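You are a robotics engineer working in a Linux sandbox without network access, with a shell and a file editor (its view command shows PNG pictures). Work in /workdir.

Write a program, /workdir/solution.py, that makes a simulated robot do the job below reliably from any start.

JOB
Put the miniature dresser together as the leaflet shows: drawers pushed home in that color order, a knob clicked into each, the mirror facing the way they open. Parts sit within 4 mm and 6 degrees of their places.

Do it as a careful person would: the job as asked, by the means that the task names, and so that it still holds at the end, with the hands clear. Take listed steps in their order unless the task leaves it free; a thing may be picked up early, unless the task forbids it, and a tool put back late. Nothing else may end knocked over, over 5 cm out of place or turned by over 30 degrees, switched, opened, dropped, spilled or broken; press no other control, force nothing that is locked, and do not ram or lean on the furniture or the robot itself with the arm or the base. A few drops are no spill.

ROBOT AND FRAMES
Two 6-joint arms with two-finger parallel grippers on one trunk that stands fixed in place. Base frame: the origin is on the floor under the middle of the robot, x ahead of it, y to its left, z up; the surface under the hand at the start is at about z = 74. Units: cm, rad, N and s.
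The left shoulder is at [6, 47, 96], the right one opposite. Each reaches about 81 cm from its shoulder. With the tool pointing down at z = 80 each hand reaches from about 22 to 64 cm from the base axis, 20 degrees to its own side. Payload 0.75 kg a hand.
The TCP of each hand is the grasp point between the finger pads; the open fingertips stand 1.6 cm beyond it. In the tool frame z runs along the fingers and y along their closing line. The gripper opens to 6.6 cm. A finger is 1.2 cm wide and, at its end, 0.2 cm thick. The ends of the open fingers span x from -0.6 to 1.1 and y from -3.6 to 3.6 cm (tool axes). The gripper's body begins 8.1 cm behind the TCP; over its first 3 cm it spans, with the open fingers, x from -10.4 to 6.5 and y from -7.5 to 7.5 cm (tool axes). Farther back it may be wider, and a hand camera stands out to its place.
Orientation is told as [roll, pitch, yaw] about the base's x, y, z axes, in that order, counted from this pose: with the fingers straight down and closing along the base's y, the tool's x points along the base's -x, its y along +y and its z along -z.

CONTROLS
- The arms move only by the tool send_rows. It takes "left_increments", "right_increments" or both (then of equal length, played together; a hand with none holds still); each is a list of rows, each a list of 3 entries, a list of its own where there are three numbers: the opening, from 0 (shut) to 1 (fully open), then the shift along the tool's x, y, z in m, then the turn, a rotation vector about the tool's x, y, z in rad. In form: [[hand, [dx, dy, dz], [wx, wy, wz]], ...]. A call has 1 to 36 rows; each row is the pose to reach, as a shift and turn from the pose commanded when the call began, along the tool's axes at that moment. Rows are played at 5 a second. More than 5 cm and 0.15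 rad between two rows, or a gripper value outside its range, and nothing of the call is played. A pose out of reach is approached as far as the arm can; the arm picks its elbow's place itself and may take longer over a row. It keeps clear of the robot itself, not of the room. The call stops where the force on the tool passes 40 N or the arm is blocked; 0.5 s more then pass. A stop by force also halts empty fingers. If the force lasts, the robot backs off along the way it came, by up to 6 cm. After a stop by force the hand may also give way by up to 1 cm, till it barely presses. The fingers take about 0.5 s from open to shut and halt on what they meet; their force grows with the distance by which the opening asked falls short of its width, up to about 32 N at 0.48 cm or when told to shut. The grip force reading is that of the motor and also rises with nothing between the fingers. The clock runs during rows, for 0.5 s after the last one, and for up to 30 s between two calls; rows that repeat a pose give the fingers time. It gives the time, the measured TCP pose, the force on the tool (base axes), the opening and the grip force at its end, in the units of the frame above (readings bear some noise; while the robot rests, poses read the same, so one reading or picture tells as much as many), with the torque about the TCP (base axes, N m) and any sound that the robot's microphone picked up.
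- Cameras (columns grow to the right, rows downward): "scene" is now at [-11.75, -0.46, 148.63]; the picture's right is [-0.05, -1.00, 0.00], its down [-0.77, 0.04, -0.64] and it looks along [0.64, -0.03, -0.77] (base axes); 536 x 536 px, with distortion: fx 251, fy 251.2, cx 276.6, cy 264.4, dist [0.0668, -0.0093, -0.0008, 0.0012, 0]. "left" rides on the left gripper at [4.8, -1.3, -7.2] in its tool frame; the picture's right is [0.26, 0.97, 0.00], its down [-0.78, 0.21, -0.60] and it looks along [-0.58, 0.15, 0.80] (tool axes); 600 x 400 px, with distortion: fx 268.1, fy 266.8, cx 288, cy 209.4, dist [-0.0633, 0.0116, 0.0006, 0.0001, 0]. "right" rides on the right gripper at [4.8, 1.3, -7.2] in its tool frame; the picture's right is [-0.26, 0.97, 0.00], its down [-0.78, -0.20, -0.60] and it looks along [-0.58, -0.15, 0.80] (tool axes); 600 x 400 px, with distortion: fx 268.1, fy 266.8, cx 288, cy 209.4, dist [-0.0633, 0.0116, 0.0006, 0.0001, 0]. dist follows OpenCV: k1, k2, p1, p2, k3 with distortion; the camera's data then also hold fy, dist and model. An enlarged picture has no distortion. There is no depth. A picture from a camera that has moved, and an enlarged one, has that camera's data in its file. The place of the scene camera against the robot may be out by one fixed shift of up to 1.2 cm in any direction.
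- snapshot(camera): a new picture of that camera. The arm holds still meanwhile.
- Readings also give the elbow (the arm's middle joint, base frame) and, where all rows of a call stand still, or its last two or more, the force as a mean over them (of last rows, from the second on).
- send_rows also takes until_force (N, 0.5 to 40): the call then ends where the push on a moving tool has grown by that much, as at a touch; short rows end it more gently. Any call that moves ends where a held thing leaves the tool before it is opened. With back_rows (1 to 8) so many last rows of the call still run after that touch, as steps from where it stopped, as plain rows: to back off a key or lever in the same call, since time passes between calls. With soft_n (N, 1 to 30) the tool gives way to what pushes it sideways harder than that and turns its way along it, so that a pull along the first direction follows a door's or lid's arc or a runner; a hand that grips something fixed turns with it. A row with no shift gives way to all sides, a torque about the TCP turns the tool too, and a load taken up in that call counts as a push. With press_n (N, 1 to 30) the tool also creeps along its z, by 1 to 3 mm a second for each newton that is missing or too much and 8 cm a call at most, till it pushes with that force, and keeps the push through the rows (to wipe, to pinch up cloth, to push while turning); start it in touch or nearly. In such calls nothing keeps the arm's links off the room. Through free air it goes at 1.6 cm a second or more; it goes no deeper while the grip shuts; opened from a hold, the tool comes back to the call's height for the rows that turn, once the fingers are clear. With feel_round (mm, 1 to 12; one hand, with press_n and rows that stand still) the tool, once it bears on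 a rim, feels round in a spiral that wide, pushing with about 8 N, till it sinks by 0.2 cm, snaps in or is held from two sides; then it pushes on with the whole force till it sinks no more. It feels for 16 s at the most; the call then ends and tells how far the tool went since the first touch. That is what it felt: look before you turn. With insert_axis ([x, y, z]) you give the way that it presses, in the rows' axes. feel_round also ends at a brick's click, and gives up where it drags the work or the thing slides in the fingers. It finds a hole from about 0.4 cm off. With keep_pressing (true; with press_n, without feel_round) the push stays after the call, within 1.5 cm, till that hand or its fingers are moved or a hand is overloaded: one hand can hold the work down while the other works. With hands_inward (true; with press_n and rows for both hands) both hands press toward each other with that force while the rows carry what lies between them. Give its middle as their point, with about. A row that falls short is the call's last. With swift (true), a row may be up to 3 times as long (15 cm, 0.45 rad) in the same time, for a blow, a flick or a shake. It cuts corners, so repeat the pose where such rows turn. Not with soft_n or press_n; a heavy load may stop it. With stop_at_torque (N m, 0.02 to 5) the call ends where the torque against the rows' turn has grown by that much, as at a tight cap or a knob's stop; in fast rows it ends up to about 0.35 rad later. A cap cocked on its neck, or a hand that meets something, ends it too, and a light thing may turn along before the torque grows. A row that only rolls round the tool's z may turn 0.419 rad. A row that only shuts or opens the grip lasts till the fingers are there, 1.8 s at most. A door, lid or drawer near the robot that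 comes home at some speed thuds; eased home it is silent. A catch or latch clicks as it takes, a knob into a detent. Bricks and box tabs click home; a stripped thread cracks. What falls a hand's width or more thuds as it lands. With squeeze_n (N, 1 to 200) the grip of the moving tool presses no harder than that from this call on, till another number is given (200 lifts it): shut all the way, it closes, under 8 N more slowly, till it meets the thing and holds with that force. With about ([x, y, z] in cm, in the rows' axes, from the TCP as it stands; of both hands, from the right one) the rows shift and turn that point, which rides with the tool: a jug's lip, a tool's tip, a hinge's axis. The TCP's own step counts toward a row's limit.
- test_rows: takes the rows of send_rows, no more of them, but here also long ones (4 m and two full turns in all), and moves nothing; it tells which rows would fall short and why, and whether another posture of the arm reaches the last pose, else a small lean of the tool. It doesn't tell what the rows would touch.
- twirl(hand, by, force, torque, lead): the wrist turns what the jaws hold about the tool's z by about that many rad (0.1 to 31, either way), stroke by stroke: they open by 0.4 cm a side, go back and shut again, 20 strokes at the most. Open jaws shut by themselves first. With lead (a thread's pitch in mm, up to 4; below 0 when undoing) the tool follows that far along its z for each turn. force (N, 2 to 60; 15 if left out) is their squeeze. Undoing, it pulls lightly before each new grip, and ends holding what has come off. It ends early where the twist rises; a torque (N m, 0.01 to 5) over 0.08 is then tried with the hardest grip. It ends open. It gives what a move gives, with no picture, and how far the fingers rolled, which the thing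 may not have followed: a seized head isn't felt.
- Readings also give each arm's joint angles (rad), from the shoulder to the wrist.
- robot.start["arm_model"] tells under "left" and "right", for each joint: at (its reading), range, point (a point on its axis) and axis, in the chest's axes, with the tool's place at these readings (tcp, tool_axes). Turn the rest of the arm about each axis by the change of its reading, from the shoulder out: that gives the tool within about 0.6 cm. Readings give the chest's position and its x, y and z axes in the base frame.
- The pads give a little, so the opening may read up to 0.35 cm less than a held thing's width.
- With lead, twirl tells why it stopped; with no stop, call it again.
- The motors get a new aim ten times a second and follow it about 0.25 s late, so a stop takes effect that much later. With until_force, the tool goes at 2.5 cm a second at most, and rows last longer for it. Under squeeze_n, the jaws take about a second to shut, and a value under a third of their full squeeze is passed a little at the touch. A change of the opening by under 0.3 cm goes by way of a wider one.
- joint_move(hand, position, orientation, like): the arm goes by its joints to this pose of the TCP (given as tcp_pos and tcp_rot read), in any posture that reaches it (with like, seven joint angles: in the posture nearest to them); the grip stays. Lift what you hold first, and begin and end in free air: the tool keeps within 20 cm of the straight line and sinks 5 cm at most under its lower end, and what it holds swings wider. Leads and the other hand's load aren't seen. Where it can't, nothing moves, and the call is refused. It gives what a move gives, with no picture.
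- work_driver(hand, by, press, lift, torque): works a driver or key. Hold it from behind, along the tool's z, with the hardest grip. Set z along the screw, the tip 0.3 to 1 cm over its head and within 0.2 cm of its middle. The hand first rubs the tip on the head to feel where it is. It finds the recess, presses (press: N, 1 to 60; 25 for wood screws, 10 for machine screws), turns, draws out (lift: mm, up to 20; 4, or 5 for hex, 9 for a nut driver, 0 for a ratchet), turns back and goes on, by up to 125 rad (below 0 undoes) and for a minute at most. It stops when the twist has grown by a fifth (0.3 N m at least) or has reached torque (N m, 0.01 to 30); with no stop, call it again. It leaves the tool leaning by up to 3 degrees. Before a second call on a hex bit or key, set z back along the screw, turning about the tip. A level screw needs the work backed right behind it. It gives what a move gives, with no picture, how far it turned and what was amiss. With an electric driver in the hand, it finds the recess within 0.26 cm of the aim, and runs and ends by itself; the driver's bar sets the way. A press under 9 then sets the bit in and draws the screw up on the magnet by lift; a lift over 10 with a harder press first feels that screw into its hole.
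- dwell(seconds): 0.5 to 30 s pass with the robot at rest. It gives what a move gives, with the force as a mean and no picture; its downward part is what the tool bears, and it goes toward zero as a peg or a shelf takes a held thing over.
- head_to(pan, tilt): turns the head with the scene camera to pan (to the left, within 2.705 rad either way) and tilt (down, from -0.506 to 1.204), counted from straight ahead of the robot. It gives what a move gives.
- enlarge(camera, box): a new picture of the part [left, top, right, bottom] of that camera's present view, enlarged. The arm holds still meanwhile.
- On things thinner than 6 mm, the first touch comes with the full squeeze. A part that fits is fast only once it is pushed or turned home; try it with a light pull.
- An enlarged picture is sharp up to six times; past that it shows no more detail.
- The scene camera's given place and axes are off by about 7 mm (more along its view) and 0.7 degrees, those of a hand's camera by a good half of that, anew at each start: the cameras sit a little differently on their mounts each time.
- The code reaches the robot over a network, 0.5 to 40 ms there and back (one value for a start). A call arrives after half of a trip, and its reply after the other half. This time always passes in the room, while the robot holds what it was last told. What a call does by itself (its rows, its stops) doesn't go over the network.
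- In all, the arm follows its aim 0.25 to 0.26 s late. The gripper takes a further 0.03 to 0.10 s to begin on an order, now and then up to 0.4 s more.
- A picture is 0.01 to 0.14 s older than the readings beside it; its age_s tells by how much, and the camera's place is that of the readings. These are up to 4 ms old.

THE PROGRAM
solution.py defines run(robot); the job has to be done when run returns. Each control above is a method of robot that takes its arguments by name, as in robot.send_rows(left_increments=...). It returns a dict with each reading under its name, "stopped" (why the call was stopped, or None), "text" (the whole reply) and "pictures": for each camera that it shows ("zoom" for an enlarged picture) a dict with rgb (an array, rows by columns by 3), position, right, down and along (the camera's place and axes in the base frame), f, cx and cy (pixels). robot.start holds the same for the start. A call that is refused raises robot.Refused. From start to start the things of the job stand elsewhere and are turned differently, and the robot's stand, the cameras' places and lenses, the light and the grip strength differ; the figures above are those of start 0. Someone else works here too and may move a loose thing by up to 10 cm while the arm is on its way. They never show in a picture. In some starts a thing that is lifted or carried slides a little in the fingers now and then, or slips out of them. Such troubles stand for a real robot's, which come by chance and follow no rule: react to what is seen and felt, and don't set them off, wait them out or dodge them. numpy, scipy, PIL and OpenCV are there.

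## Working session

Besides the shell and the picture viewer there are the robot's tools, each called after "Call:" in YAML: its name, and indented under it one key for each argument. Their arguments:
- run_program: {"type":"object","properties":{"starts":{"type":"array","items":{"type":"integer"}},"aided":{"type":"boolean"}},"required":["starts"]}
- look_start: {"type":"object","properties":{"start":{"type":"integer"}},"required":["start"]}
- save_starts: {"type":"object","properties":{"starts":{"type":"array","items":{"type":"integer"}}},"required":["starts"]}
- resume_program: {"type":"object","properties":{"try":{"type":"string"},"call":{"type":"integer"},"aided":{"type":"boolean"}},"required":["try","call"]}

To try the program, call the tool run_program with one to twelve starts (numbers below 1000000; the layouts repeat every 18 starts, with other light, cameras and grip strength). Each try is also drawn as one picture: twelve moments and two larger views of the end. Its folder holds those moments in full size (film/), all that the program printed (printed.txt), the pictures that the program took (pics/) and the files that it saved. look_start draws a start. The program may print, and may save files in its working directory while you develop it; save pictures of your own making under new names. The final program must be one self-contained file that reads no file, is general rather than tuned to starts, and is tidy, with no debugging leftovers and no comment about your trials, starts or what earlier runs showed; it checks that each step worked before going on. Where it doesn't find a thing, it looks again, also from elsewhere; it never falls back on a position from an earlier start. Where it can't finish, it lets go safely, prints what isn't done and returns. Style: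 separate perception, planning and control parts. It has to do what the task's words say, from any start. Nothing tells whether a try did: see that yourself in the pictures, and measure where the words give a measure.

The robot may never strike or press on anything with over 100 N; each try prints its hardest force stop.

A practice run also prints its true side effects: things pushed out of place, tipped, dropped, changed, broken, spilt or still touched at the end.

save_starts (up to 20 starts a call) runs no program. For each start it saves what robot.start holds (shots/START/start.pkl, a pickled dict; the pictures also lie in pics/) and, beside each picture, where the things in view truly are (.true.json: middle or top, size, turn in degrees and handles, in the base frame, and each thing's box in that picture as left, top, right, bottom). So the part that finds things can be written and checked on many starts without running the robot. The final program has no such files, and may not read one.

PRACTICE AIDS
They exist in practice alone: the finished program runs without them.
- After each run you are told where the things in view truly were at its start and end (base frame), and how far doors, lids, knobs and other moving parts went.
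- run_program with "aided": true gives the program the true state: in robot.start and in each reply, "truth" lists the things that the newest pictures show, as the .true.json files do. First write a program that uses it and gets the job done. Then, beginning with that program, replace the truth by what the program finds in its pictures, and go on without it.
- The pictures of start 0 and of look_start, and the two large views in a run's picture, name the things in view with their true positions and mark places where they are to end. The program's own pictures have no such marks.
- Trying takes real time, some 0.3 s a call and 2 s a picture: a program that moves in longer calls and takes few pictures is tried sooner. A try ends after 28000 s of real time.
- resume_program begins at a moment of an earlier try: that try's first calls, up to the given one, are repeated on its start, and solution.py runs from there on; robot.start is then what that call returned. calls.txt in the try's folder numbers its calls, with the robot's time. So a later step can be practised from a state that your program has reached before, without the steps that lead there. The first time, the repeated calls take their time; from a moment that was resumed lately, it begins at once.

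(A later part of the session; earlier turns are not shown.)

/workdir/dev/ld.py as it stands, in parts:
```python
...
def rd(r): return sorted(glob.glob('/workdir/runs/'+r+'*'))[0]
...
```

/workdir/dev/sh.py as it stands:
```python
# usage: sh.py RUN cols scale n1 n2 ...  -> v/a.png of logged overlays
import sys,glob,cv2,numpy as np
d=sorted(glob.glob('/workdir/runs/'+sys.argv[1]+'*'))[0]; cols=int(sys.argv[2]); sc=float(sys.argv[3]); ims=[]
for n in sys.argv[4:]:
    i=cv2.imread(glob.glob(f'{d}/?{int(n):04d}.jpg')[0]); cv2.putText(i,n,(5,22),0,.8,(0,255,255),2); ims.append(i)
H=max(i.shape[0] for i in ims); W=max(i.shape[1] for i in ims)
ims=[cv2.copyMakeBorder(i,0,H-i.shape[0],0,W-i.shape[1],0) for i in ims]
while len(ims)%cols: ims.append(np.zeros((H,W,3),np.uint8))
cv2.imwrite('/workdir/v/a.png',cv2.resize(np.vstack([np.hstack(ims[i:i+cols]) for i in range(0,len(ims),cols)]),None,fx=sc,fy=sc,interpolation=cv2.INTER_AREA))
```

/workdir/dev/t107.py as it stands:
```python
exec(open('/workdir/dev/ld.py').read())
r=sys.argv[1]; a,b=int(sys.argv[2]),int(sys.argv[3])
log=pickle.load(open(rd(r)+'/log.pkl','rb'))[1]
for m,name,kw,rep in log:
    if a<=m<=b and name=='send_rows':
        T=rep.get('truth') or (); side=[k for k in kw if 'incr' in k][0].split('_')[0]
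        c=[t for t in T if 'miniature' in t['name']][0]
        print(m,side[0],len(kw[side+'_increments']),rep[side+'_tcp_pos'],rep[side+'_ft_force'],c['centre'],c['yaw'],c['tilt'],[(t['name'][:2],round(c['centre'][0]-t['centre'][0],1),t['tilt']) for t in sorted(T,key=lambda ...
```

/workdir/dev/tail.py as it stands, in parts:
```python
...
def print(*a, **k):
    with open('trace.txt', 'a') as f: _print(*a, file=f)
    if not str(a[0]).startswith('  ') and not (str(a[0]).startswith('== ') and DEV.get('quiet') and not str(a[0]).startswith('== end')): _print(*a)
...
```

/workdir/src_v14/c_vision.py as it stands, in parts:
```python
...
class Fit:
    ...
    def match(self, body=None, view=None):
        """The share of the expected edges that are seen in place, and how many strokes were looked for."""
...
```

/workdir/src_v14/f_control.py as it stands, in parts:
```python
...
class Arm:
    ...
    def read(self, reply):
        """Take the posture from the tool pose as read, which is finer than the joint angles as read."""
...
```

```bash
cd /workdir; python dev/sh.py 031_start41 2 0.8 620 628 840 846 880 884 2>&1 | tail -1; python dev/t107.py 031_start41 834 884 | cut -c1-110
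```

```text
834 l 1 [48.97, 3.49, 99.14] [-9.7, 6.5, 1.1] [47.6, 1.7, 85.7] -88.0 0 [('sh', 0.3, 180), ('gr', 0.3, 90), ('
835 l 3 [48.98, 3.37, 99.12] [5.4, -0.6, 7.6] [47.6, 1.7, 85.7] -88.0 0 [('sh', 0.3, 180), ('gr', 0.3, 90), ('
838 r 4 [38.9, 1.6, 95.21] [-5.5, -10.1, 0.7] [47.6, 1.7, 85.7] -88.0 0 [('sh', 0.3, 180), ('gr', 0.3, 90), ('
841 r 5 [39.61, 1.75, 95.23] [-5.5, -7.4, 0.3] [47.6, 1.7, 85.7] -88.0 0 [('sh', 0.3, 180), ('gr', 0.3, 90), (
842 r 3 [39.06, 1.42, 94.78] [6.4, 11.4, -2.6] [47.6, 1.7, 85.7] -88.0 0 [('sh', 0.3, 180), ('gr', 0.3, 90), (
843 r 5 [39.63, 1.73, 95.21] [-6.0, -10.4, -0.1] [47.6, 1.7, 85.7] -88.0 0 [('sh', 0.3, 180), ('gr', 0.3, 90),
844 r 6 [39.72, 2.19, 95.04] [-10.3, -10.8, 0.1] [47.6, 1.7, 85.7] -88.0 0 [('sh', 0.3, 180), ('gr', 0.2, 90),
847 r 5 [37.76, 2.01, 94.86] [7.3, 12.3, -2.6] [47.6, 1.7, 85.7] -87.0 0 [('sh', 0.2, 180), ('gr', 0.2, 90), (
850 r 5 [39.32, 1.75, 95.29] [-6.7, -10.4, -0.3] [47.6, 1.7, 85.7] -87.0 0 [('sh', 0.2, 180), ('gr', 0.2, 90),
853 r 4 [39.73, 2.14, 95.26] [-2.5, -2.9, 1.8] [47.6, 1.7, 85.7] -87.0 0 [('sh', 0.2, 180), ('gr', 0.2, 90), (
854 r 3 [39.3, 1.38, 94.69] [7.2, 11.8, -1.7] [47.6, 1.7, 85.7] -87.0 0 [('sh', 0.2, 180), ('gr', 0.2, 90), ('
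855 r 5 [39.73, 1.66, 95.01] [-7.0, -11.0, -1.4] [47.6, 1.7, 85.7] -87.0 0 [('sh', 0.2, 180), ('gr', 0.2, 90),
856 r 3 [39.19, 1.44, 94.84] [5.7, 11.9, -1.9] [47.6, 1.7, 85.7] -87.0 0 [('sh', 0.2, 180), ('gr', 0.2, 90), (
857 r 4 [39.71, 1.77, 95.17] [-7.8, -10.6, -0.4] [47.6, 1.7, 85.7] -87.0 0 [('sh', 0.2, 180), ('gr', 0.2, 90),
858 r 3 [39.21, 1.46, 94.87] [7.7, 10.7, -1.6] [47.6, 1.7, 85.7] -87.0 0 [('sh', 0.2, 180), ('gr', 0.2, 90), (
859 r 4 [39.73, 1.62, 95.12] [-7.1, -11.2, 0.1] [47.6, 1.7, 85.7] -87.0 0 [('sh', 0.2, 180), ('gr', 0.2, 90), 
860 r 30 [39.72, 2.26, 95.11] [-11.0, -10.9, 0.1] [47.6, 1.7, 85.7] -87.0 0 [('sh', 0.2, 180), ('gr', 0.2, 90)
863 r 5 [37.73, 2.09, 95.02] [6.3, 12.6, -2.4] [47.6, 1.7, 85.7] -87.0 0 [('sh', 0.2, 180), ('gr', 0.2, 90), (
866 r 5 [39.19, 1.78, 95.31] [-6.9, -9.4, -0.5] [47.6, 1.7, 85.7] -87.0 0 [('sh', 0.2, 180), ('gr', 0.2, 90), 
869 r 4 [39.73, 1.81, 95.26] [-8.4, -10.4, 0.2] [47.6, 1.7, 85.7] -87.0 0 [('sh', 0.2, 180), ('gr', 0.2, 90), 
870 r 3 [39.24, 1.42, 94.85] [6.3, 10.8, -1.7] [47.6, 1.7, 85.7] -87.0 0 [('sh', 0.2, 180), ('gr', 0.2, 90), (
871 r 4 [39.74, 1.69, 95.13] [-7.3, -11.2, -1.1] [47.6, 1.7, 85.7] -87.0 0 [('sh', 0.2, 180), ('gr', 0.2, 90),
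872 r 30 [39.74, 2.28, 94.93] [-10.8, -12.1, 0.4] [47.6, 1.7, 85.7] -87.0 0 [('sh', 0.2, 180), ('gr', 0.2, 90)
875 r 5 [37.96, 2.11, 94.75] [6.9, 11.7, -2.5] [47.6, 1.7, 85.7] -87.0 0 [('sh', 0.2, 180), ('gr', 0.2, 90), (
878 r 5 [39.29, 1.67, 95.47] [-0.9, 1.3, -5.3] [47.6, 1.7, 85.7] -87.0 0 [('sh', 0.2, 180), ('gr', 0.2, 90), (
881 r 4 [39.81, 1.55, 95.23] [1.1, 3.1, 4.5] [47.6, 1.7, 85.7] -87.0 0 [('sh', 0.2, 180), ('gr', 0.2, 90), ('s
882 r 30 [40.48, 1.67, 95.36] [-9.9, -13.1, 0.9] [47.7, 1.7, 85.7] -87.0 0 [('sh', 0.3, 180), ('gr', 0.3, 90),
```

View /workdir/v/a.png

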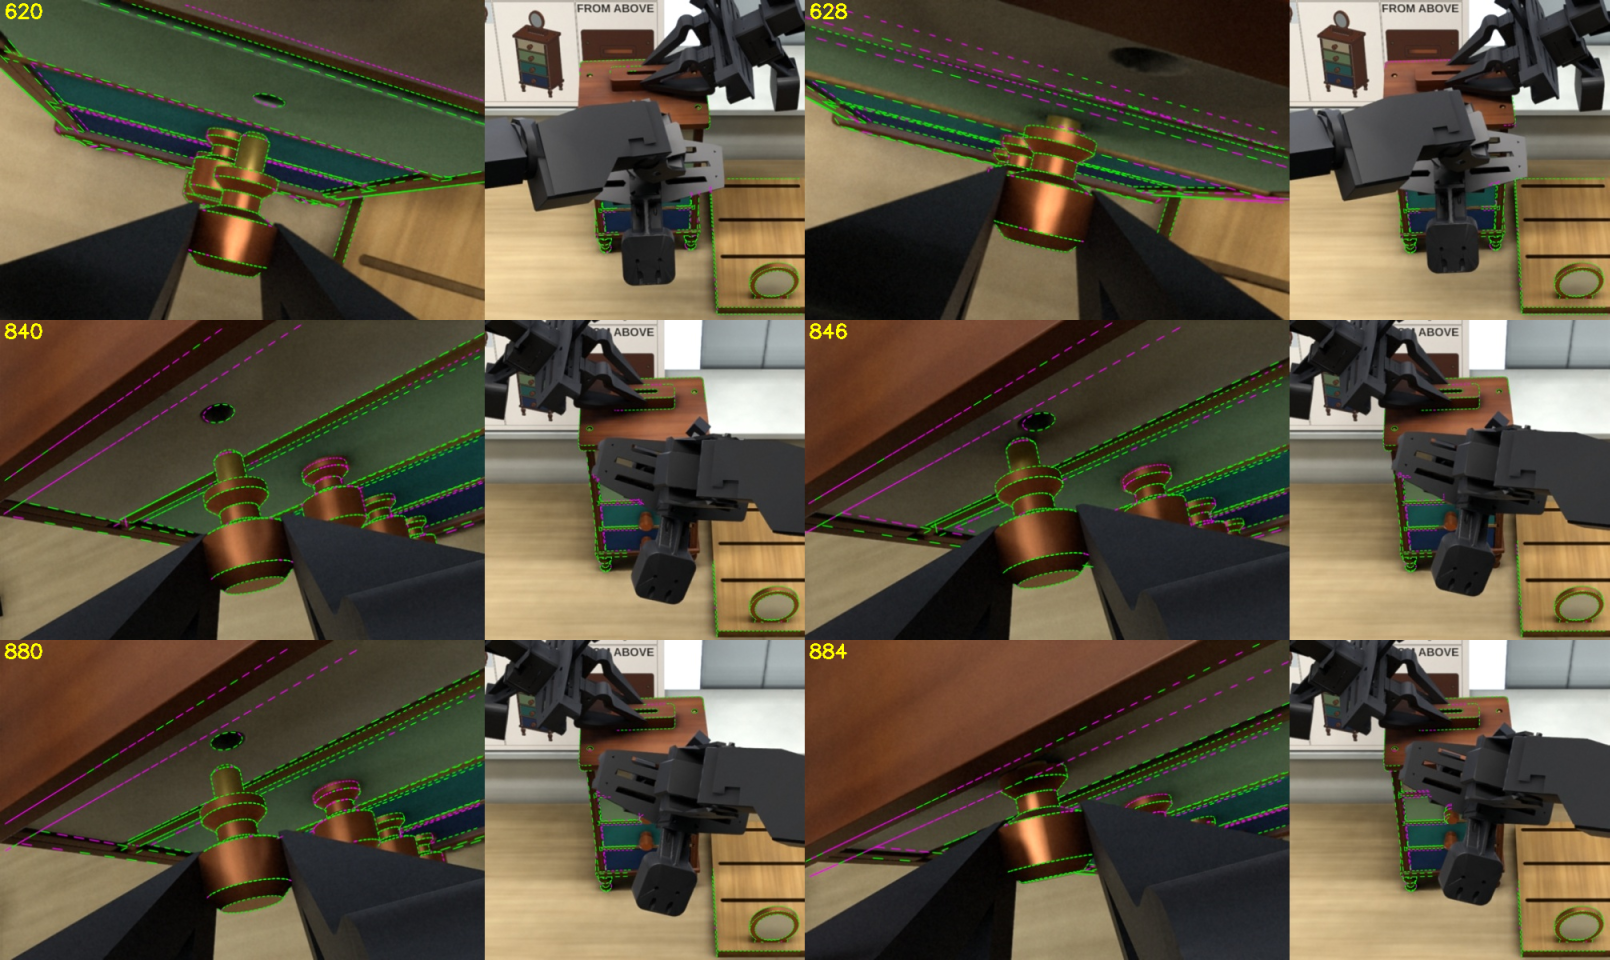

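```bash
cd /workdir; cat > dev/t111.py <<'E'
import glob,re,sys,numpy as np,collections
rows=[]
for f in sorted(glob.glob('runs/029*/trace.txt')+glob.glob('runs/03*/trace.txt')):
    T=open(f).read()
    for blk in T.split('\n== ')[1:]:
        L=blk.split('\n')
        if 'knob' not in L[0]: continue
        P=[l for l in L if 'plan knob' in l and 'last=True' in l]
        if not P: continue
        v=[np.array(x.split(),float) for x in re.findall(r'\[(.*?)\]',P[0])]
        if v[2][2]<79: continue
        al,cam=v[3],v[4]; d=7.2*al[0]-4.8*cam[0]
        tries=0; fails=sum('FAIL' in l for l in L)
        for i,l in enumerate(L[:-1]):
            m=re.match(r'\s+#(\d+) guide \[(.*?)\]',l)
            if m and ' look ' in L[i+1] and float(m.group(2).split()[2])<1.2 and float(m.group(2).split()[2])>0.33: tries+=1
        if not any('seen' in l for l in L): continue
        rows.append((d,v[2][2],tries,fails,f.split('/')[1],any('snap' in l for l in L), al))
for lo,hi in ((-5,0.5),(0.5,2),(2,4),(4,6),(6,8),(8,10)):
    R=[r for r in rows if lo<=r[0]<hi]
    print(lo,hi,len(R),'misses',sum(r[2] for r in R),'fails',sum(r[3]>0 for r in R),'nosnap',sum(not r[5] for r in R),collections.Counter(int(r[1]//4.6) for r in R))
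for r in rows:
    if r[2]>1 or r[3]: print(np.round(r[0],1),*r[1:])
E
python dev/t111.py
```

```text
-5 0.5 3 misses 1 fails 2 nosnap 2 Counter({19: 3})
0.5 2 6 misses 6 fails 0 nosnap 1 Counter({20: 4, 17: 2})
2 4 22 misses 6 fails 2 nosnap 2 Counter({18: 14, 19: 5, 20: 3})
4 6 12 misses 1 fails 0 nosnap 1 Counter({19: 10, 20: 2})
6 8 24 misses 5 fails 0 nosnap 0 Counter({20: 13, 19: 11})
8 10 53 misses 24 fails 8 nosnap 8 Counter({17: 35, 18: 17, 19: 1})
8.7 81.0 0 2 029_start41 False [ 0.87  0.18 -0.46]
8.6 81.0 0 1 029_start41 False [ 0.86  0.19 -0.47]
8.4 86.0 2 0 029_start42 True [ 0.94  0.03 -0.34]
8.4 90.0 2 0 029_start43 True [ 0.94  0.02 -0.34]
8.6 81.0 0 1 029_start49 False [ 0.85  0.24 -0.46]
8.7 81.0 0 1 029_start49 False [ 0.85  0.25 -0.47]
8.6 81.0 0 1 029_start50 False [ 0.86  0.2  -0.46]
8.6 81.0 0 1 029_start50 False [ 0.86  0.2  -0.47]
8.6 81.0 0 1 029_start50 False [ 0.86  0.2  -0.47]
8.7 81.0 0 1 029_start53 True [ 0.87  0.18 -0.46]
8.4 86.0 6 0 030_start55 False [ 0.94  0.06 -0.34]
8.5 86.0 5 0 030_start55 True [ 0.9   0.11 -0.42]
8.4 86.0 2 0 030_start59 True [ 0.94  0.13 -0.32]
2.4 85.0 2 0 030_start65 True [ 0.76  0.26 -0.59]
-0.6 91.0 0 2 031_start41 False [ 0.5   0.03 -0.87]
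-0.7 91.0 0 2 031_start41 False [ 0.48  0.01 -0.87]
0.8 95.0 5 0 031_start41 False [ 0.63  0.32 -0.71]
2.4 86.0 1 1 031_start72 False [ 0.76 -0.   -0.65]
2.4 85.0 0 1 031_start72 False [ 0.76 -0.01 -0.65]
```

```bash
cd /workdir; cat > dev/t112.py <<'E'
exec(open('/workdir/dev/ld.py').read())
r=sys.argv[1]; a,b=int(sys.argv[2]),int(sys.argv[3]); key=sys.argv[4].split(',')
log=pickle.load(open(rd(r)+'/log.pkl','rb'))[1]
last=None
for m,name,kw,rep in log:
    if a<=m<=b:
        T=rep.get('truth') or ()
        s=[(t['centre'],t['yaw'],t['tilt']) for t in T if any(k in t['name'] for k in key)]
        if name=='send_rows':
            side=[k for k in kw if 'incr' in k][0].split('_')[0]
            print(m,side[0],len(kw[side+'_increments']),rep[side+'_tcp_pos'],rep[side+'_ft_force'],rep[side+'_gripper_width'],s if s!=last else '',rep.get('heard') or '',rep.get('stopped') or '')
            last=s
E
python dev/t112.py 031_start71 485 513 knob | cut -c1-260; ls runs/031_start71 | grep -E '0(49|50)[0-9].jpg' | tr '\n' ' '; python dev/sh.py 031_start71 2 1 495 507
```

```text
486 l 2 [39.39, 1.59, 88.51] [-5.1, 10.3, 2.6] 0.0 [([42.5, -30.7, 75.8], -109.0, 0), ([32.2, -25.1, 75.4], 115.0, 0), ([34.1, -16.8, 75.4], -157.0, 0)]  
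487 l 36 [39.63, 1.52, 88.57] [4.9, -9.6, -4.4] 0.0   
488 l 5 [37.66, 1.33, 88.58] [5.4, -12.7, -4.7] 0.0   
489 l 21 [26.12, 40.88, 110.02] [5.5, -2.4, 3.1] 0.0   
494 r 13 [35.49, -26.04, 81.29] [-9.4, -4.4, 2.6] 3.0 [([42.5, -30.7, 75.8], -109.0, 0), ([32.1, -20.8, 74.8], 167.0, 78), ([34.1, -16.8, 75.4], -157.0, 0)]  
498 r 13 [25.93, -40.88, 110.1] [6.5, 3.1, 5.0] 3.0 [([42.5, -30.7, 75.8], -109.0, 0), ([32.2, -18.6, 74.8], 172.0, 78), ([34.1, -16.8, 75.4], -157.0, 0), ([42.6, -25.7, 75.8], -7.0, 0)]  
506 r 16 [30.88, -14.99, 79.79] [-3.0, -8.3, 5.2] 3.0   
508 r 5 [33.62, -17.58, 76.87] [0.1, 1.9, 3.9] 3.0 [([42.5, -30.7, 75.8], -109.0, 0), ([29.2, -19.0, 74.9], 10.0, 90), ([34.1, -16.8, 75.4], -157.0, 0), ([42.6, -25.7, 75.8], -7.0, 0)]  
509 r 1 [33.62, -17.6, 76.86] [-1.5, -0.2, 2.0] 1.56 [([42.5, -30.7, 75.8], -109.0, 0), ([29.1, -9.3, 6.9], 67.0, 146), ([34.1, -16.9, 75.4], -157.0, 0), ([42.6, -25.7, 75.8], -7.0, 0)] thud 
510 r 1 [33.62, -17.61, 76.85] [0.1, 0.0, 2.4] 1.56 [([42.5, -30.7, 75.8], -109.0, 0), ([44.6, -2.1, 1.6], -90.0, 142), ([34.1, -16.9, 75.4], -157.0, 0), ([42.6, -25.7, 75.8], -7.0, 0)] thud 
511 r 4 [33.65, -17.57, 79.92] [3.7, 9.9, -6.3] 1.56 [([42.5, -30.7, 75.8], -109.0, 0), ([44.4, -2.2, 1.4], -86.0, 135), ([34.1, -16.9, 78.5], -157.0, 0), ([42.6, -25.7, 75.8], -7.0, 0)]  
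512 r 36 [34.98, -3.73, 90.66] [0.6, 2.2, -5.2] 1.56 [([42.5, -30.7, 75.8], -109.0, 0), ([44.4, -2.2, 1.4], -86.0, 135), ([36.1, -2.5, 90.4], 93.0, 90), ([42.6, -25.7, 75.8], -7.0, 0)]  
513 r 5 [37.04, -0.34, 80.83] [-4.8, -10.5, 3.2] 1.56 [([42.5, -30.7, 75.8], -109.0, 0), ([44.4, -2.2, 1.4], -86.0, 135), ([38.0, 1.0, 80.5], 94.0, 90), ([42.6, -25.7, 75.8], -7.0, 0)]  
f0493.jpg f0505.jpg k0502.jpg k0503.jpg k0504.jpg l0495.jpg l0507.jpg s0493.jpg s0505.jpg 
```

View /workdir/v/a.png

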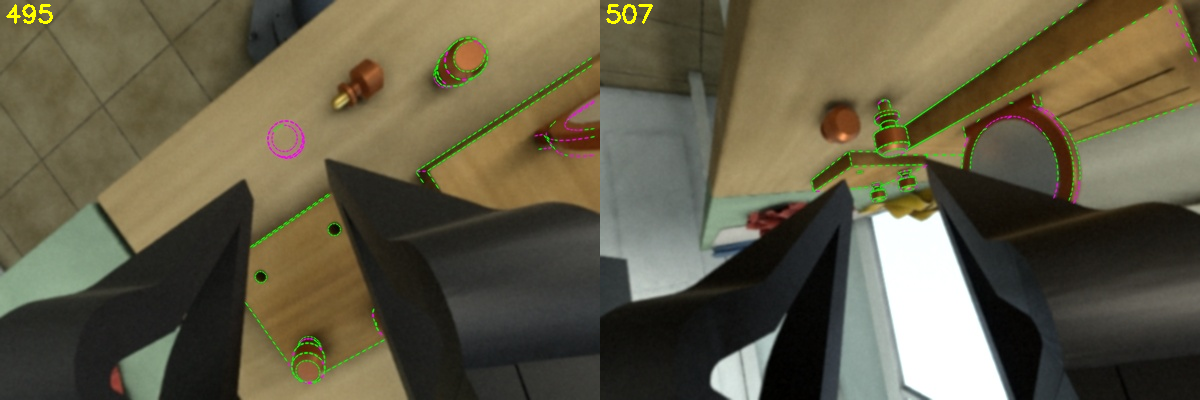

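```bash
cd /workdir; cat src/d_finding.py
```

```text
# ======================================================================================
# Perception: colours, and finding the parts
# ======================================================================================

class Palette:
    """Tells how much a colour looks like a material, with the bench top as the white balance."""

    BENCH_RGB = np.array([170.0, 152.0, 105.0])
    # For each material: (log brightness, log red/green, log green/blue) from dark to bright, and the two spreads.
    TONES = {
        BENCH: ([(4.3, 0.14, 0.42), (4.9, 0.11, 0.35), (5.15, 0.10, 0.33)], (0.025, 0.04)),
        MAHOGANY: ([(2.6, 0.7, 0.4), (3.4, 0.62, 0.59), (4.0, 0.48, 0.44), (4.55, 0.38, 0.3)], (0.06, 0.11)),
        OAK: ([(3.1, 0.4, 0.72), (4.0, 0.34, 0.79), (4.8, 0.22, 0.54), (5.1, 0.19, 0.5)], (0.035, 0.07)),
        COPPER: ([(2.4, 0.36, 0.1), (2.8, 0.72, 0.32), (3.2, 0.82, 0.64), (3.5, 0.71, 0.84), (3.9, 0.62, 0.77), (4.45, 0.47, 0.53),
                  (5.2, 0.39, 0.44)], (0.05, 0.11)),
        CREAM: ([(3.6, 0.05, 0.16), (4.2, 0.07, 0.26), (5.4, 0.03, 0.21), (5.7, 0.02, 0.16)], (0.025, 0.04)),
        GREEN: ([(3.3, -0.26, 0.46), (4.3, -0.22, 0.42), (5.4, -0.2, 0.27)], (0.035, 0.06)),
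        TEAL: ([(2.7, -0.75, 0.1), (3.8, -1.0, 0.14), (5.0, -0.82, 0.05)], (0.14, 0.06)),
        BLUE: ([(2.5, -0.2, -0.3), (3.4, -0.44, -0.39), (4.8, -0.45, -0.36)], (0.06, 0.06)),
        ROBOT: ([(2.3, 0.0, 0.07), (4.3, 0.0, 0.07)], (0.07, 0.1)),
        HOLE: ([(2.2, 0.4, 0.15), (3.9, 0.2, 0.3)], (0.5, 0.5)),
        GLASS: ([(4.3, 0.08, 0.32), (5.2, 0.0, 0.18)], (0.06, 0.1)),
        STEEL: ([(2.7, 0.05, 0.4), (5.3, 0.15, 0.4)], (0.2, 0.3)),
        UNKNOWN: ([(2.0, 0.0, 0.0), (6.0, 0.0, 0.0)], (9.0, 9.0)),
    }
    LEVELS = np.arange(2.0, 6.0, 0.05)

    def __init__(self, bench_rgb):
        self.gain = (self.BENCH_RGB / bench_rgb).astype(np.float32)
        self.table = np.zeros((len(self.TONES), len(self.LEVELS), 5), np.float32)
        for material, (knots, spreads) in self.TONES.items():
            levels, reds, greens = np.array(knots).T
            grain = 1.5 / np.exp(self.LEVELS)
            beyond = (self.LEVELS - np.clip(self.LEVELS, levels[0], levels[-1])) / 0.15
            self.table[material] = np.c_[np.interp(self.LEVELS, levels, reds), np.interp(self.LEVELS, levels, greens),
                                         np.hypot(spreads[0], grain), np.hypot(spreads[1], grain), beyond ** 2]

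    def likeness(self, colours, material, tolerance=1.0):
        logs = np.log(colours * self.gain + 8)
        level = np.clip((logs.mean(-1) - self.LEVELS[0]) / 0.05, 0, len(self.LEVELS) - 1).astype(int)
        red, green, red_spread, green_spread, beyond = np.moveaxis(self.table[material, level], -1, 0)
        miss = ((logs[..., 0] - logs[..., 1] - red) / red_spread) ** 2 + ((logs[..., 1] - logs[..., 2] - green) / green_spread) ** 2
        clipped = colours.max(-1) > 246
        miss = np.where(clipped, miss / 6, miss) + np.where(clipped & (material == CREAM), 0, beyond)
        return np.exp(-0.25 * np.maximum(miss / tolerance ** 2 - 2, 0))

    @classmethod
    def of_bench(cls, colours):
        """The palette for a set of colours of which the bench top makes up the largest part."""
        logs = np.log(colours + 8) @ np.array([[1, -1, 0], [0, 1, -1], [0.1, 0.1, 0.1]]).T
        logs, colours = (values[(logs[:, 0] > -0.05) & (logs[:, 1] > 0.1)] for values in (logs, colours))
        if len(logs) < 40:
            return None
        near = np.linalg.norm(logs[::len(logs) // 200 + 1, None] - logs, axis=2) < 0.06
        return cls(np.median(colours[near[near.sum(1).argmax()]], 0))


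def pixel_grid(low, high, step):
    return np.stack(np.meshgrid(np.arange(low[0], high[0], step), np.arange(low[1], high[1], step)), -1).astype(float)


def stitch(pictures):
    """One wide picture from enlarged pictures of the same camera."""
    f = pictures[0]["f"]
    corners = np.array([(np.array([(0, 0), p["rgb"].shape[1::-1]]) - (p["cx"], p["cy"])) * f / p["f"] for p in pictures])
    low, high = np.ceil([corners[:, 0, 0].min(), corners[:, 0, 1].max()]), np.floor([corners[:, 1, 0].max(), corners[:, 1, 1].min()])
    width, height = (high - low).astype(int)
    nearest = np.abs(np.arange(width)[:, None] + low[0] - corners[:, :, 0].mean(1)).argmin(1)
    rgb = np.zeros((height, width, 3), np.uint8)
    for k, p in enumerate(pictures):
        scale = p["f"] / f
        warp = np.c_[np.eye(2) * scale, (low + 0.5) * scale + (p["cx"] - 0.5, p["cy"] - 0.5)]
        tile = cv2.warpAffine(np.asarray(p["rgb"]), warp, (width, height), flags=cv2.INTER_CUBIC | cv2.WARP_INVERSE_MAP, borderMode=cv2.BORDER_REPLICATE)
        rgb[:, nearest == k] = tile[:, nearest == k]
    return {"rgb": rgb, "f": f, "cx": -low[0], "cy": -low[1]}


def resting(shape, up, yaw, spot, level=TABLE):
    """The pose of a shape that rests with its own direction `up` upward and its middle over the spot."""
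    rotation = turn(Z * yaw) @ frame(up, X if abs(up[0]) < 0.5 else Y)[:3, :3].T
    middle = rotation @ shape.centre
    return pose(rotation, (spot[0] - middle[0], spot[1] - middle[1], level - (shape.hull @ rotation[2]).min()))


def settled(shape, world):
    """Where a part comes to rest that is let go at this pose: a knob tips onto its side."""
    if shape is not KNOB:
        return world
    return resting(KNOB, KNOB.stances[2][0], heading(world[:, 2]) - np.pi / 2, apply(world, KNOB.centre))


def holder_places(holder):
    return [holder.world @ shift(x, y, HOLDER_HEIGHT) for x, y in HOLDER_HOLES]


def rack_slots(shape):
    """Where the mirror or the shelves stand in the rack, in its frame."""
    upright = shift(z=RACK_HEIGHT - SLOT_DEPTH) @ spin(Z, -np.pi / 2)
    if shape is MIRROR:
        return [shift(RACK_SLOTS[0], 0, 0.05) @ upright]
    return [shift(x, 0, DEPTH / 2) @ upright @ spin(X, -np.pi / 2) for x in RACK_SLOTS[1:]]


def sliding(node, shifts, yaw, slack=0.02, lean=0.0):
    """The freedom of a thing that rests on the bench. The standing carcass is set upright; if touched, it may lean."""
    world, jumps = node.world, [(0, 0, 0, 0, 0, way * 3.6 * yaw) for way in (-1, 1)]
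    if node.shape is not CARCASS or world[2, 2] < 0.995:
        return Freedom(node, (shifts, shifts, slack), (5 * slack, 5 * slack, yaw), jumps=jumps)
    node.put(resting(CARCASS, Z, heading(world[:, 0]), world[:2, 3]))
    return Freedom(node, (shifts, shifts, slack), (5 * slack + lean, 5 * slack + lean / 2, yaw), node.world, apply(node.world, (0, LEG_Y, 0)), jumps=jumps)


def coverage(view, body, scenery, tolerance=1.4):
    """How well the colours suit a body's visible faces, and what share of the body is in sight."""
    pixels, depths = view.project(apply(body.world, body.shape.hull))
    if depths.min() < 1:
        pixels = np.array([(0, 0), view.size])
    low, high = pixels.min(0), pixels.max(0)
    grid = pixel_grid(low, high, max(1.0, math.sqrt(np.prod(high - low) / 500))).reshape(-1, 2)
    eye, rays = view.camera.world[:3, 3], view.rays(grid)
    distance, owner, material, _ = cast(eye, rays, [body])
    whole = (owner == 0).sum()
    shown = np.flatnonzero((owner == 0) & view.inside(grid))
    shown = shown[cast(eye, rays[shown], [other for other in scenery if other is not body])[0] > distance[shown] - 0.05]
    if len(shown) < 8:
        return 0.0, 0.0
    colours = view.sample(grid[shown, None])[:, 0]
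    return float(np.average(view.palette.likeness(colours, material[shown], tolerance), weights=lit(colours))), len(shown) / whole


def quality(fit, *bodies, tolerance=1.4):
    """From 0 to 1: how well edges and colours bear fitted bodies out, in the views that show enough of them."""
    scores, weights = [], []
    for view, body in itertools.product(fit.views, bodies):
        (edges, strokes), (colours, shown) = fit.match(body, view), coverage(view, body, fit.scenery, tolerance)
        if strokes > 2.5 and shown > 0.12:
            scores.append(edges * (0.45 + 0.55 * colours))
            weights.append(strokes * shown)
    return float(np.average(scores, weights=weights)) if scores else None


class Search:
    """Looks in one view for parts whose place is not known, among the things that are.

    `closer` gives an enlarged view of some points. What looks like a small part is judged in that.
    """

    FAINT, FAIR, SURE = 0.45, 0.62, 0.7

    def __init__(self, view, scenery, closer=None):
        self.view, self.scenery, self.closer = view, scenery, closer

    def seeds(self, shape, count):
        """Pixels over the bench with much of a shape's colour that no known thing accounts for."""
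        view, stride = self.view, 3
        grid = pixel_grid((0, 0), view.size // stride, 1) * stride + (stride - 1) / 2
        evidence = np.max([view.material_map(stride, paint) for paint in shape.paints], 0)
        evidence = evidence * (1 - view.material_map(stride, BENCH) * (view.small(stride).max(2) < 246))
        spots = view.on_level(grid.reshape(-1, 2), TABLE + min(shape.radius / 2, 7))
        ends = {body.shape: body.world[0, 3] for body in self.scenery}
        allowed = (view.on_level(grid.reshape(-1, 2), TABLE)[:, 0] > ends[WORKTOP]) & (spots[:, 0] < ends.get(SILL, 68) + 2) & (np.abs(spots[:, 1]) < 62)
        evidence = evidence * (allowed.reshape(evidence.shape) & (evidence > 0.2))
        ids, eye = np.flatnonzero(evidence), view.camera.world[:3, 3]
        expected = cast(eye, view.rays(grid.reshape(-1, 2)[ids]), self.scenery)[2]
        suits = view.palette.likeness(view.small(stride).reshape(-1, 3)[ids], expected, 1.4)
        evidence.flat[ids] *= np.where(np.isin(expected, (UNKNOWN, BENCH)), 1, 1 - suits)
        if not evidence.any():
            return
        size = shape.radius * view.f / np.median(np.linalg.norm(spots[evidence.ravel() > 0] - eye, axis=1)) / stride
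        density = cv2.GaussianBlur(evidence, (0, 0), 0.45 * size)
        if shape.radius < 3:
            density -= cv2.GaussianBlur(evidence, (0, 0), 1.6 * size)
        for _ in range(count):
            row, column = np.unravel_index(density.argmax(), density.shape)
            if density[row, column] < 0.04:
                return
            yield grid[row, column]
            cv2.circle(density, (int(column), int(row)), int(0.9 * size) + 1, 0, -1)

    def levels(self, shape, seed):
        """The heights that a shape seen at this pixel may rest on."""
        eye = self.view.camera.world[:3, 3]
        rays = self.view.rays(seed + pixel_grid((-1, -1), (2, 2), 1).reshape(-1, 2) * 0.4 * shape.radius * self.view.f / (eye[2] - TABLE))
        distance, owner, material, normal = cast(eye, rays, self.scenery)
        heights = np.round(eye[2] + rays[:, 2] * distance, 1)[(normal[:, 2] > 0.95) & ~np.isin(material, (ROBOT, UNKNOWN, BENCH))]
        return sorted({TABLE, *(height for height in heights if (np.abs(heights - height) < 0.2).sum() > 4)})

    def poses(self, shape, seed, stances):
        """Every resting pose that puts the shape's middle on this pixel, and a knob's places in the holder."""
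        for (up, period), level in itertools.product(stances, self.levels(shape, seed)):
            height = apply(resting(shape, up, 0, (0, 0), level), shape.centre)[2]
            spot = self.view.on_level(seed, height)[0]
            for yaw in range(0, max(period, 1), 15 if shape.radius > 3 else 30):
                yield resting(shape, up, math.radians(yaw), spot, level)
        for holder in (body for body in self.scenery if shape is KNOB and body.shape is HOLDER):
            for place in holder_places(holder):
                if norm(self.view.on_level(seed, place[2, 3] + 1)[0] - place[:3, 3]) < 2.5:
                    yield place

    def plausible(self, part):
        """A factor for a fitted pose: lower where it overlaps another thing, higher in a hole of the holder."""
        others = [body for body in self.scenery if body.shape.pieces[0].material != ROBOT]
        for holder in (body for body in others if part.shape is KNOB and body.shape is HOLDER):
            if part.world[2, 2] > 0.9 and min(norm(place[:3, 3] - part.world[:3, 3]) for place in holder_places(holder)) < 0.3:
                return 1.1
        depth = Obstacles(others).distance(apply(part.world, np.vstack([part.shape.hull, part.shape.centre]))).min()
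        return 1.0 if depth > -0.3 else 0.8

    def best(self, part, poses, riders=(), fits=6, extra=()):
        """Sweep the view from each pose, fit the likeliest ones, leave the part at the best and give its quality."""
        view, bodies, trials = self.view, [part, *riders], []
        scenery = self.scenery + bodies
        for candidate in poses:
            part.put(candidate)
            size = part.shape.radius * view.f / norm(part.middle - view.camera.world[:3, 3])
            outlines = [o for o in (Outline(view, body, scenery, 70) for body in bodies) if len(o.edge) > 3]
            for score, step in sweep(outlines, 0.6 * size + 4, int(np.clip(size / 20, 1, 4)), 2) if outlines else ():
                pixel = view.project(part.middle)[0] + step
                trials.append((score, shift(*(view.on_level(pixel, part.middle[2])[0] - part.middle)) @ candidate, size))
        best = (0.0, part.world)
        for _, candidate, size in sorted(trials, key=lambda trial: -trial[0])[:fits]:
            part.put(candidate)
            reach = int(np.clip(size / 7, 4, 18))
            fit = Fit([view], bodies, [sliding(part, 0.12 * part.shape.radius, 9), *extra], scenery).run((reach, max(4, reach // 2)))
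            scores = [score for body in bodies if (score := quality(fit, body)) is not None]
            score = np.mean(scores or 0.0) * self.plausible(part)
            best = max(best, (score, part.world), key=lambda entry: entry[0])
            fit.set(0 * fit.values)
        part.put(best[1])
        return best[0]

    def confirm(self, part):
        """The quality of the best pose, about where the part is now, in an enlarged view."""
        closer = Search(self.closer(part.middle + 4 * np.vstack([np.eye(3), -np.eye(3)])), self.scenery)
        return closer.best(part, [part.world, *closer.poses(part.shape, closer.view.project(part.middle)[0], part.shape.stances)])

    def find(self, part, riders=(), unusual=False):
        """Put the part where the view shows it best; the quality of that, or 0 if it is not to be seen."""
        shape, best = part.shape, (0.0, part.world)
        stances = shape.stances if unusual else shape.stances[:shape.usual]
        for seed in self.seeds(shape, 4):
            score = self.best(part, self.poses(shape, seed, stances), riders, 5 + len(stances))
            if shape.radius < 3 and self.FAINT < score < self.SURE + 0.12:
                score = self.confirm(part)
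            best = max(best, (score, part.world), key=lambda entry: entry[0])
            if score > self.SURE:
                break
        part.put(best[1])
        return best[0]


CLUTTER_HEIGHT = 7.5
HOME = 0.25  # a part that is nearer to its seat than this counts as seated


class Scene:
    """What is known of the things on the bench. Only the things listed in `known` have a place."""

    CELLS = np.stack(np.meshgrid(np.arange(12.5, 68), np.arange(-59.5, 60), indexing="ij"), -1)

    def __init__(self):
        self.bench, self.sill, self.rack, self.holder, self.carcass, self.top, self.mirror = (
            Frame(shift(16, 0, TABLE), None, shape) for shape in (WORKTOP, SILL, RACK, HOLDER, CARCASS, TOP, MIRROR))
        self.shelves = [Frame(np.eye(4), None, SHELF) for _ in GROOVES]
        self.drawers = [Frame(np.eye(4), None, shape) for shape in DRAWERS]
        self.knobs = [Frame(np.eye(4), None, KNOB) for _ in DRAWERS]
        self.parts = [*self.drawers, self.carcass, self.top, self.holder, *self.shelves, self.mirror, *self.knobs]
        self.bays = dict(zip(self.shelves + self.drawers, SHELF_SEATS + DRAWER_SEATS))
        self.known = [self.bench]
        self.bare, self.cluttered = np.zeros((2, *self.CELLS.shape[:2]), bool)
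        self.clutter = []

    def loose(self):
        """The known things that neither a hand nor the carcass holds."""
        return [part for part in self.parts if part in self.known and part.parent is None]

    def solids(self):
        """All that a hand has to keep off."""
        return self.known + self.clutter + [Frame(LEAFLETS_ON_SILL, self.sill, LEAFLETS)] * (self.sill in self.known)

    def family(self, part):
        return [body for body in self.known if body.under(part)]

    def anchors(self):
        return [body for body in self.known if body not in (self.bench, self.sill)]

    def forget(self, part):
        """The part is not where it was thought to be. What was fitted into it is kept with it."""
        part.attach(None)
        self.known = [body for body in self.known if not body.under(part)]

    def remember(self, part):
        self.known += [body for body in self.parts if body.under(part) and body not in self.known]

    def find_rack(self, view, robot):
        """The rack with the shelves and the mirror in it; it also gives a first measure of the camera's place."""
        riders = [self.mirror, *self.shelves]
        for rider, slot in zip(riders, rack_slots(MIRROR) + rack_slots(SHELF)):
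            rider.parent, rider.local = self.rack, slot
        search = Search(view, self.known + robot)
        for yaws, seed in itertools.product(((0,), range(0, 360, 15)), list(search.seeds(RACK, 5))):
            poses = [resting(RACK, Z, math.radians(yaw), view.on_level(seed, TABLE + 3)[0]) for yaw in yaws]
            if search.best(self.rack, poses, riders, 4, [Freedom(view.camera, 1, 0.7)]) > Search.FAIR:
                self.known += [self.rack, *riders, self.sill]
                self.adjust(view, robot, (14, 7))
                return True
        return False

    def adjust(self, view, robot, reaches=()):
        """Fit the scene camera's place and all resting things together."""
        bodies = self.anchors()
        freedoms = [Freedom(view.camera, 1, 0.7)] + [sliding(body, 1, 2) for body in bodies if body.parent is None]
        Fit([view], bodies, freedoms, self.known + robot).run(reaches).polish()
        self.bench.put(shift(self.rack.middle[0] - EDGE_BEFORE_RACK, 0, TABLE))
        self.sill.put(shift(self.rack.middle[0] + SILL_BEHIND_RACK, self.rack.middle[1], TABLE))

    def check(self, view, robot):
        """Follow the loose parts that have shifted a little, and forget those that the view shows to be gone."""
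        for part in self.loose():
            scenery, bodies = self.known + robot, self.family(part)
            if coverage(view, part, [body for body in scenery if not body.under(part)])[1] < 0.3:
                continue
            fit = Fit([view], bodies, [sliding(part, 0.3, 2, 0.03)], scenery).solve()
            score = quality(fit, *bodies)
            if score is None or score < Search.FAIR - 0.1:
                fit.set(0 * fit.values)
                if score is not None:
                    self.forget(part)

    def home(self, part):
        """Whether a shelf or a drawer is all the way in the carcass."""
        return part.under(self.carcass) and self.bays[part][1, 3] - part.local[1, 3] < HOME

    def protrusion(self, part, view, scenery):
        """How far a shelf or a drawer stands out of the carcass, or 0 if the view hardly shows it."""
        bay, best = self.bays[part], (0.0, 0.0)
        for height in (0.1, 0.6, 1.2, 1.9, 2.6, 3.3):
            part.local = bay @ shift(y=-height)
            freedom = Freedom(part, (0.05, 0.25, 0.02), (0.1, 0.1, 0.7), self.carcass.world)
            edges, strokes = Fit([view], self.family(part), [freedom], scenery).solve().match()
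            best = max(best, (edges - 0.06 * height, bay[1, 3] - part.local[1, 3]))
            if strokes < 6 or edges > 0.85:
                break
        return best[1] * (strokes >= 6)

    def check_front(self, view, robot):
        """Note the shelves and drawers that have slid out of the standing carcass, from the top down.

        Under a drawer, a shelf's upper edge is easily taken for its lower one. There a small slide is
        judged by the drawer, which rides along with its shelf.
        """
        carcass, scenery = self.carcass, self.known + robot
        Fit([view], [body for body in (carcass, self.top) if body.under(carcass)], [sliding(carcass, 0.2, 1)], scenery).solve()
        riders, heights = dict(zip(reversed(self.shelves), self.drawers)), {}
        for part in sorted(filter(self.home, self.bays), key=lambda part: -part.local[2, 3]):
            height = heights[part] = self.protrusion(part, view, scenery)
            if height < 0.9 and part in riders and riders[part].under(carcass):
                height = min(0.9, heights.get(riders[part], 0.0))
            part.local = self.bays[part] @ shift(y=-height * (height > HOME))

    def missing(self):
        return [part for part in self.parts if part not in self.known and part.parent is None]

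    def search(self, view, robot, closer, unusual=False):
        """Look for the missing parts; those in front first, as they hide the others."""
        for needed in (Search.SURE, Search.FAIR):
            hopeless = set()
            for part in self.missing():
                if part.shape not in hopeless and (needed == Search.SURE or part.shape.radius > 3):
                    before, riders = part.world, [body for body in self.parts if body is not part and body.under(part)]
                    if Search(view, self.known + robot, closer).find(part, riders, unusual) > needed:
                        self.remember(part)
                    else:
                        part.put(before)
                        hopeless.add(part.shape)

    def open_spots(self):
        """Points just over the bench where a small part could lie."""
        spots = np.insert(self.CELLS[::2, ::2].reshape(-1, 2), 2, TABLE + 1.2, 1)
        across = self.CELLS[0, self.bare.mean(0) > 0.2, 1]
        spots = spots[(spots[:, 0] > self.bench.world[0, 3]) & (spots[:, 1] > across.min()) & (spots[:, 1] < across.max())]
        return spots[Obstacles([body for body in self.solids() if body is not self.bench]).distance(spots) > 0.9]

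    def in_sight(self, eye, spots):
        return cast(eye, unit(spots - eye), self.known)[0] > np.linalg.norm(spots - eye, axis=1)

    def map_bench(self, view, robot):
        """Note where the bench is bare or bears a part that can be taken away, and where other things lie on it."""
        points, grid = np.insert(self.CELLS, 2, TABLE, -1), self.bare.shape
        pixels, eye = view.project(points)[0], view.camera.world[:3, 3]
        open_bench = (cast(eye, unit(points - eye).reshape(-1, 3), self.known + robot)[2] == BENCH).reshape(grid)
        shown = cv2.erode((open_bench & view.inside(pixels)).astype(np.uint8), np.ones((3, 3))).astype(bool)
        colours = view.sample(pixels)
        wooden = view.palette.likeness(colours, BENCH, 2.5) > 0.4
        logs, bright = np.log(colours + 8), (colours * view.palette.gain / Palette.BENCH_RGB).mean(-1) > 0.55
        counted = (shown & wooden & bright).astype(np.float32)[..., None]
        miss = logs - cv2.blur(logs * counted, (15, 15)) / (cv2.blur(counted, (15, 15))[..., None] + 1e-6)
        plain = wooden & (np.abs(miss[..., 0] - miss[..., 2]) < 0.13) & (np.abs(miss.mean(-1)) < 0.2)
        covered = Obstacles([part for part in self.loose() if part is not self.holder]).distance(points + 0.5 * Z) < 2.5
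        self.bare |= (shown & wooden) | covered
        front, right = ((self.bare.mean(axis) > 0.3).argmax() + 3 for axis in (1, 0))
        on_bench = (self.CELLS >= self.CELLS[front, right]).all(-1) & (points[..., 0] < self.sill.world[0, 3] - 2)
        self.cluttered = np.where(shown, ~plain & on_bench, self.cluttered) & ~covered
        self.clutter = []
        patches = cv2.morphologyEx(self.cluttered.astype(np.uint8), cv2.MORPH_CLOSE, np.ones((3, 3), np.uint8))
        for column, row, columns, rows, area in cv2.connectedComponentsWithStats(patches)[2][1:]:
            if area > max(5, rows * columns / 5) and min(rows, columns) > 2:
                patch = block((0, rows), (0, columns), (0, min(CLUTTER_HEIGHT, max(rows, columns))), UNKNOWN)
                self.clutter.append(Frame(shift(*self.CELLS[row, column] - 0.5, TABLE), None, Shape("clutter", [patch])))

    def room_at(self, points):
        """How far these points are, in plan, from anything that is not known to be bare bench."""
        room = cv2.distanceTransform(np.pad(self.bare & (Obstacles(self.clutter).distance(np.insert(self.CELLS, 2, TABLE, -1)) > 0), 1).astype(np.uint8), cv2.DIST_L2, 5) - 0.5
        cells = np.clip(np.rint(points[..., :2] - self.CELLS[0, 0]).astype(int) + 1, 0, np.array(room.shape) - 1)
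        return room[cells[..., 0], cells[..., 1]]
```

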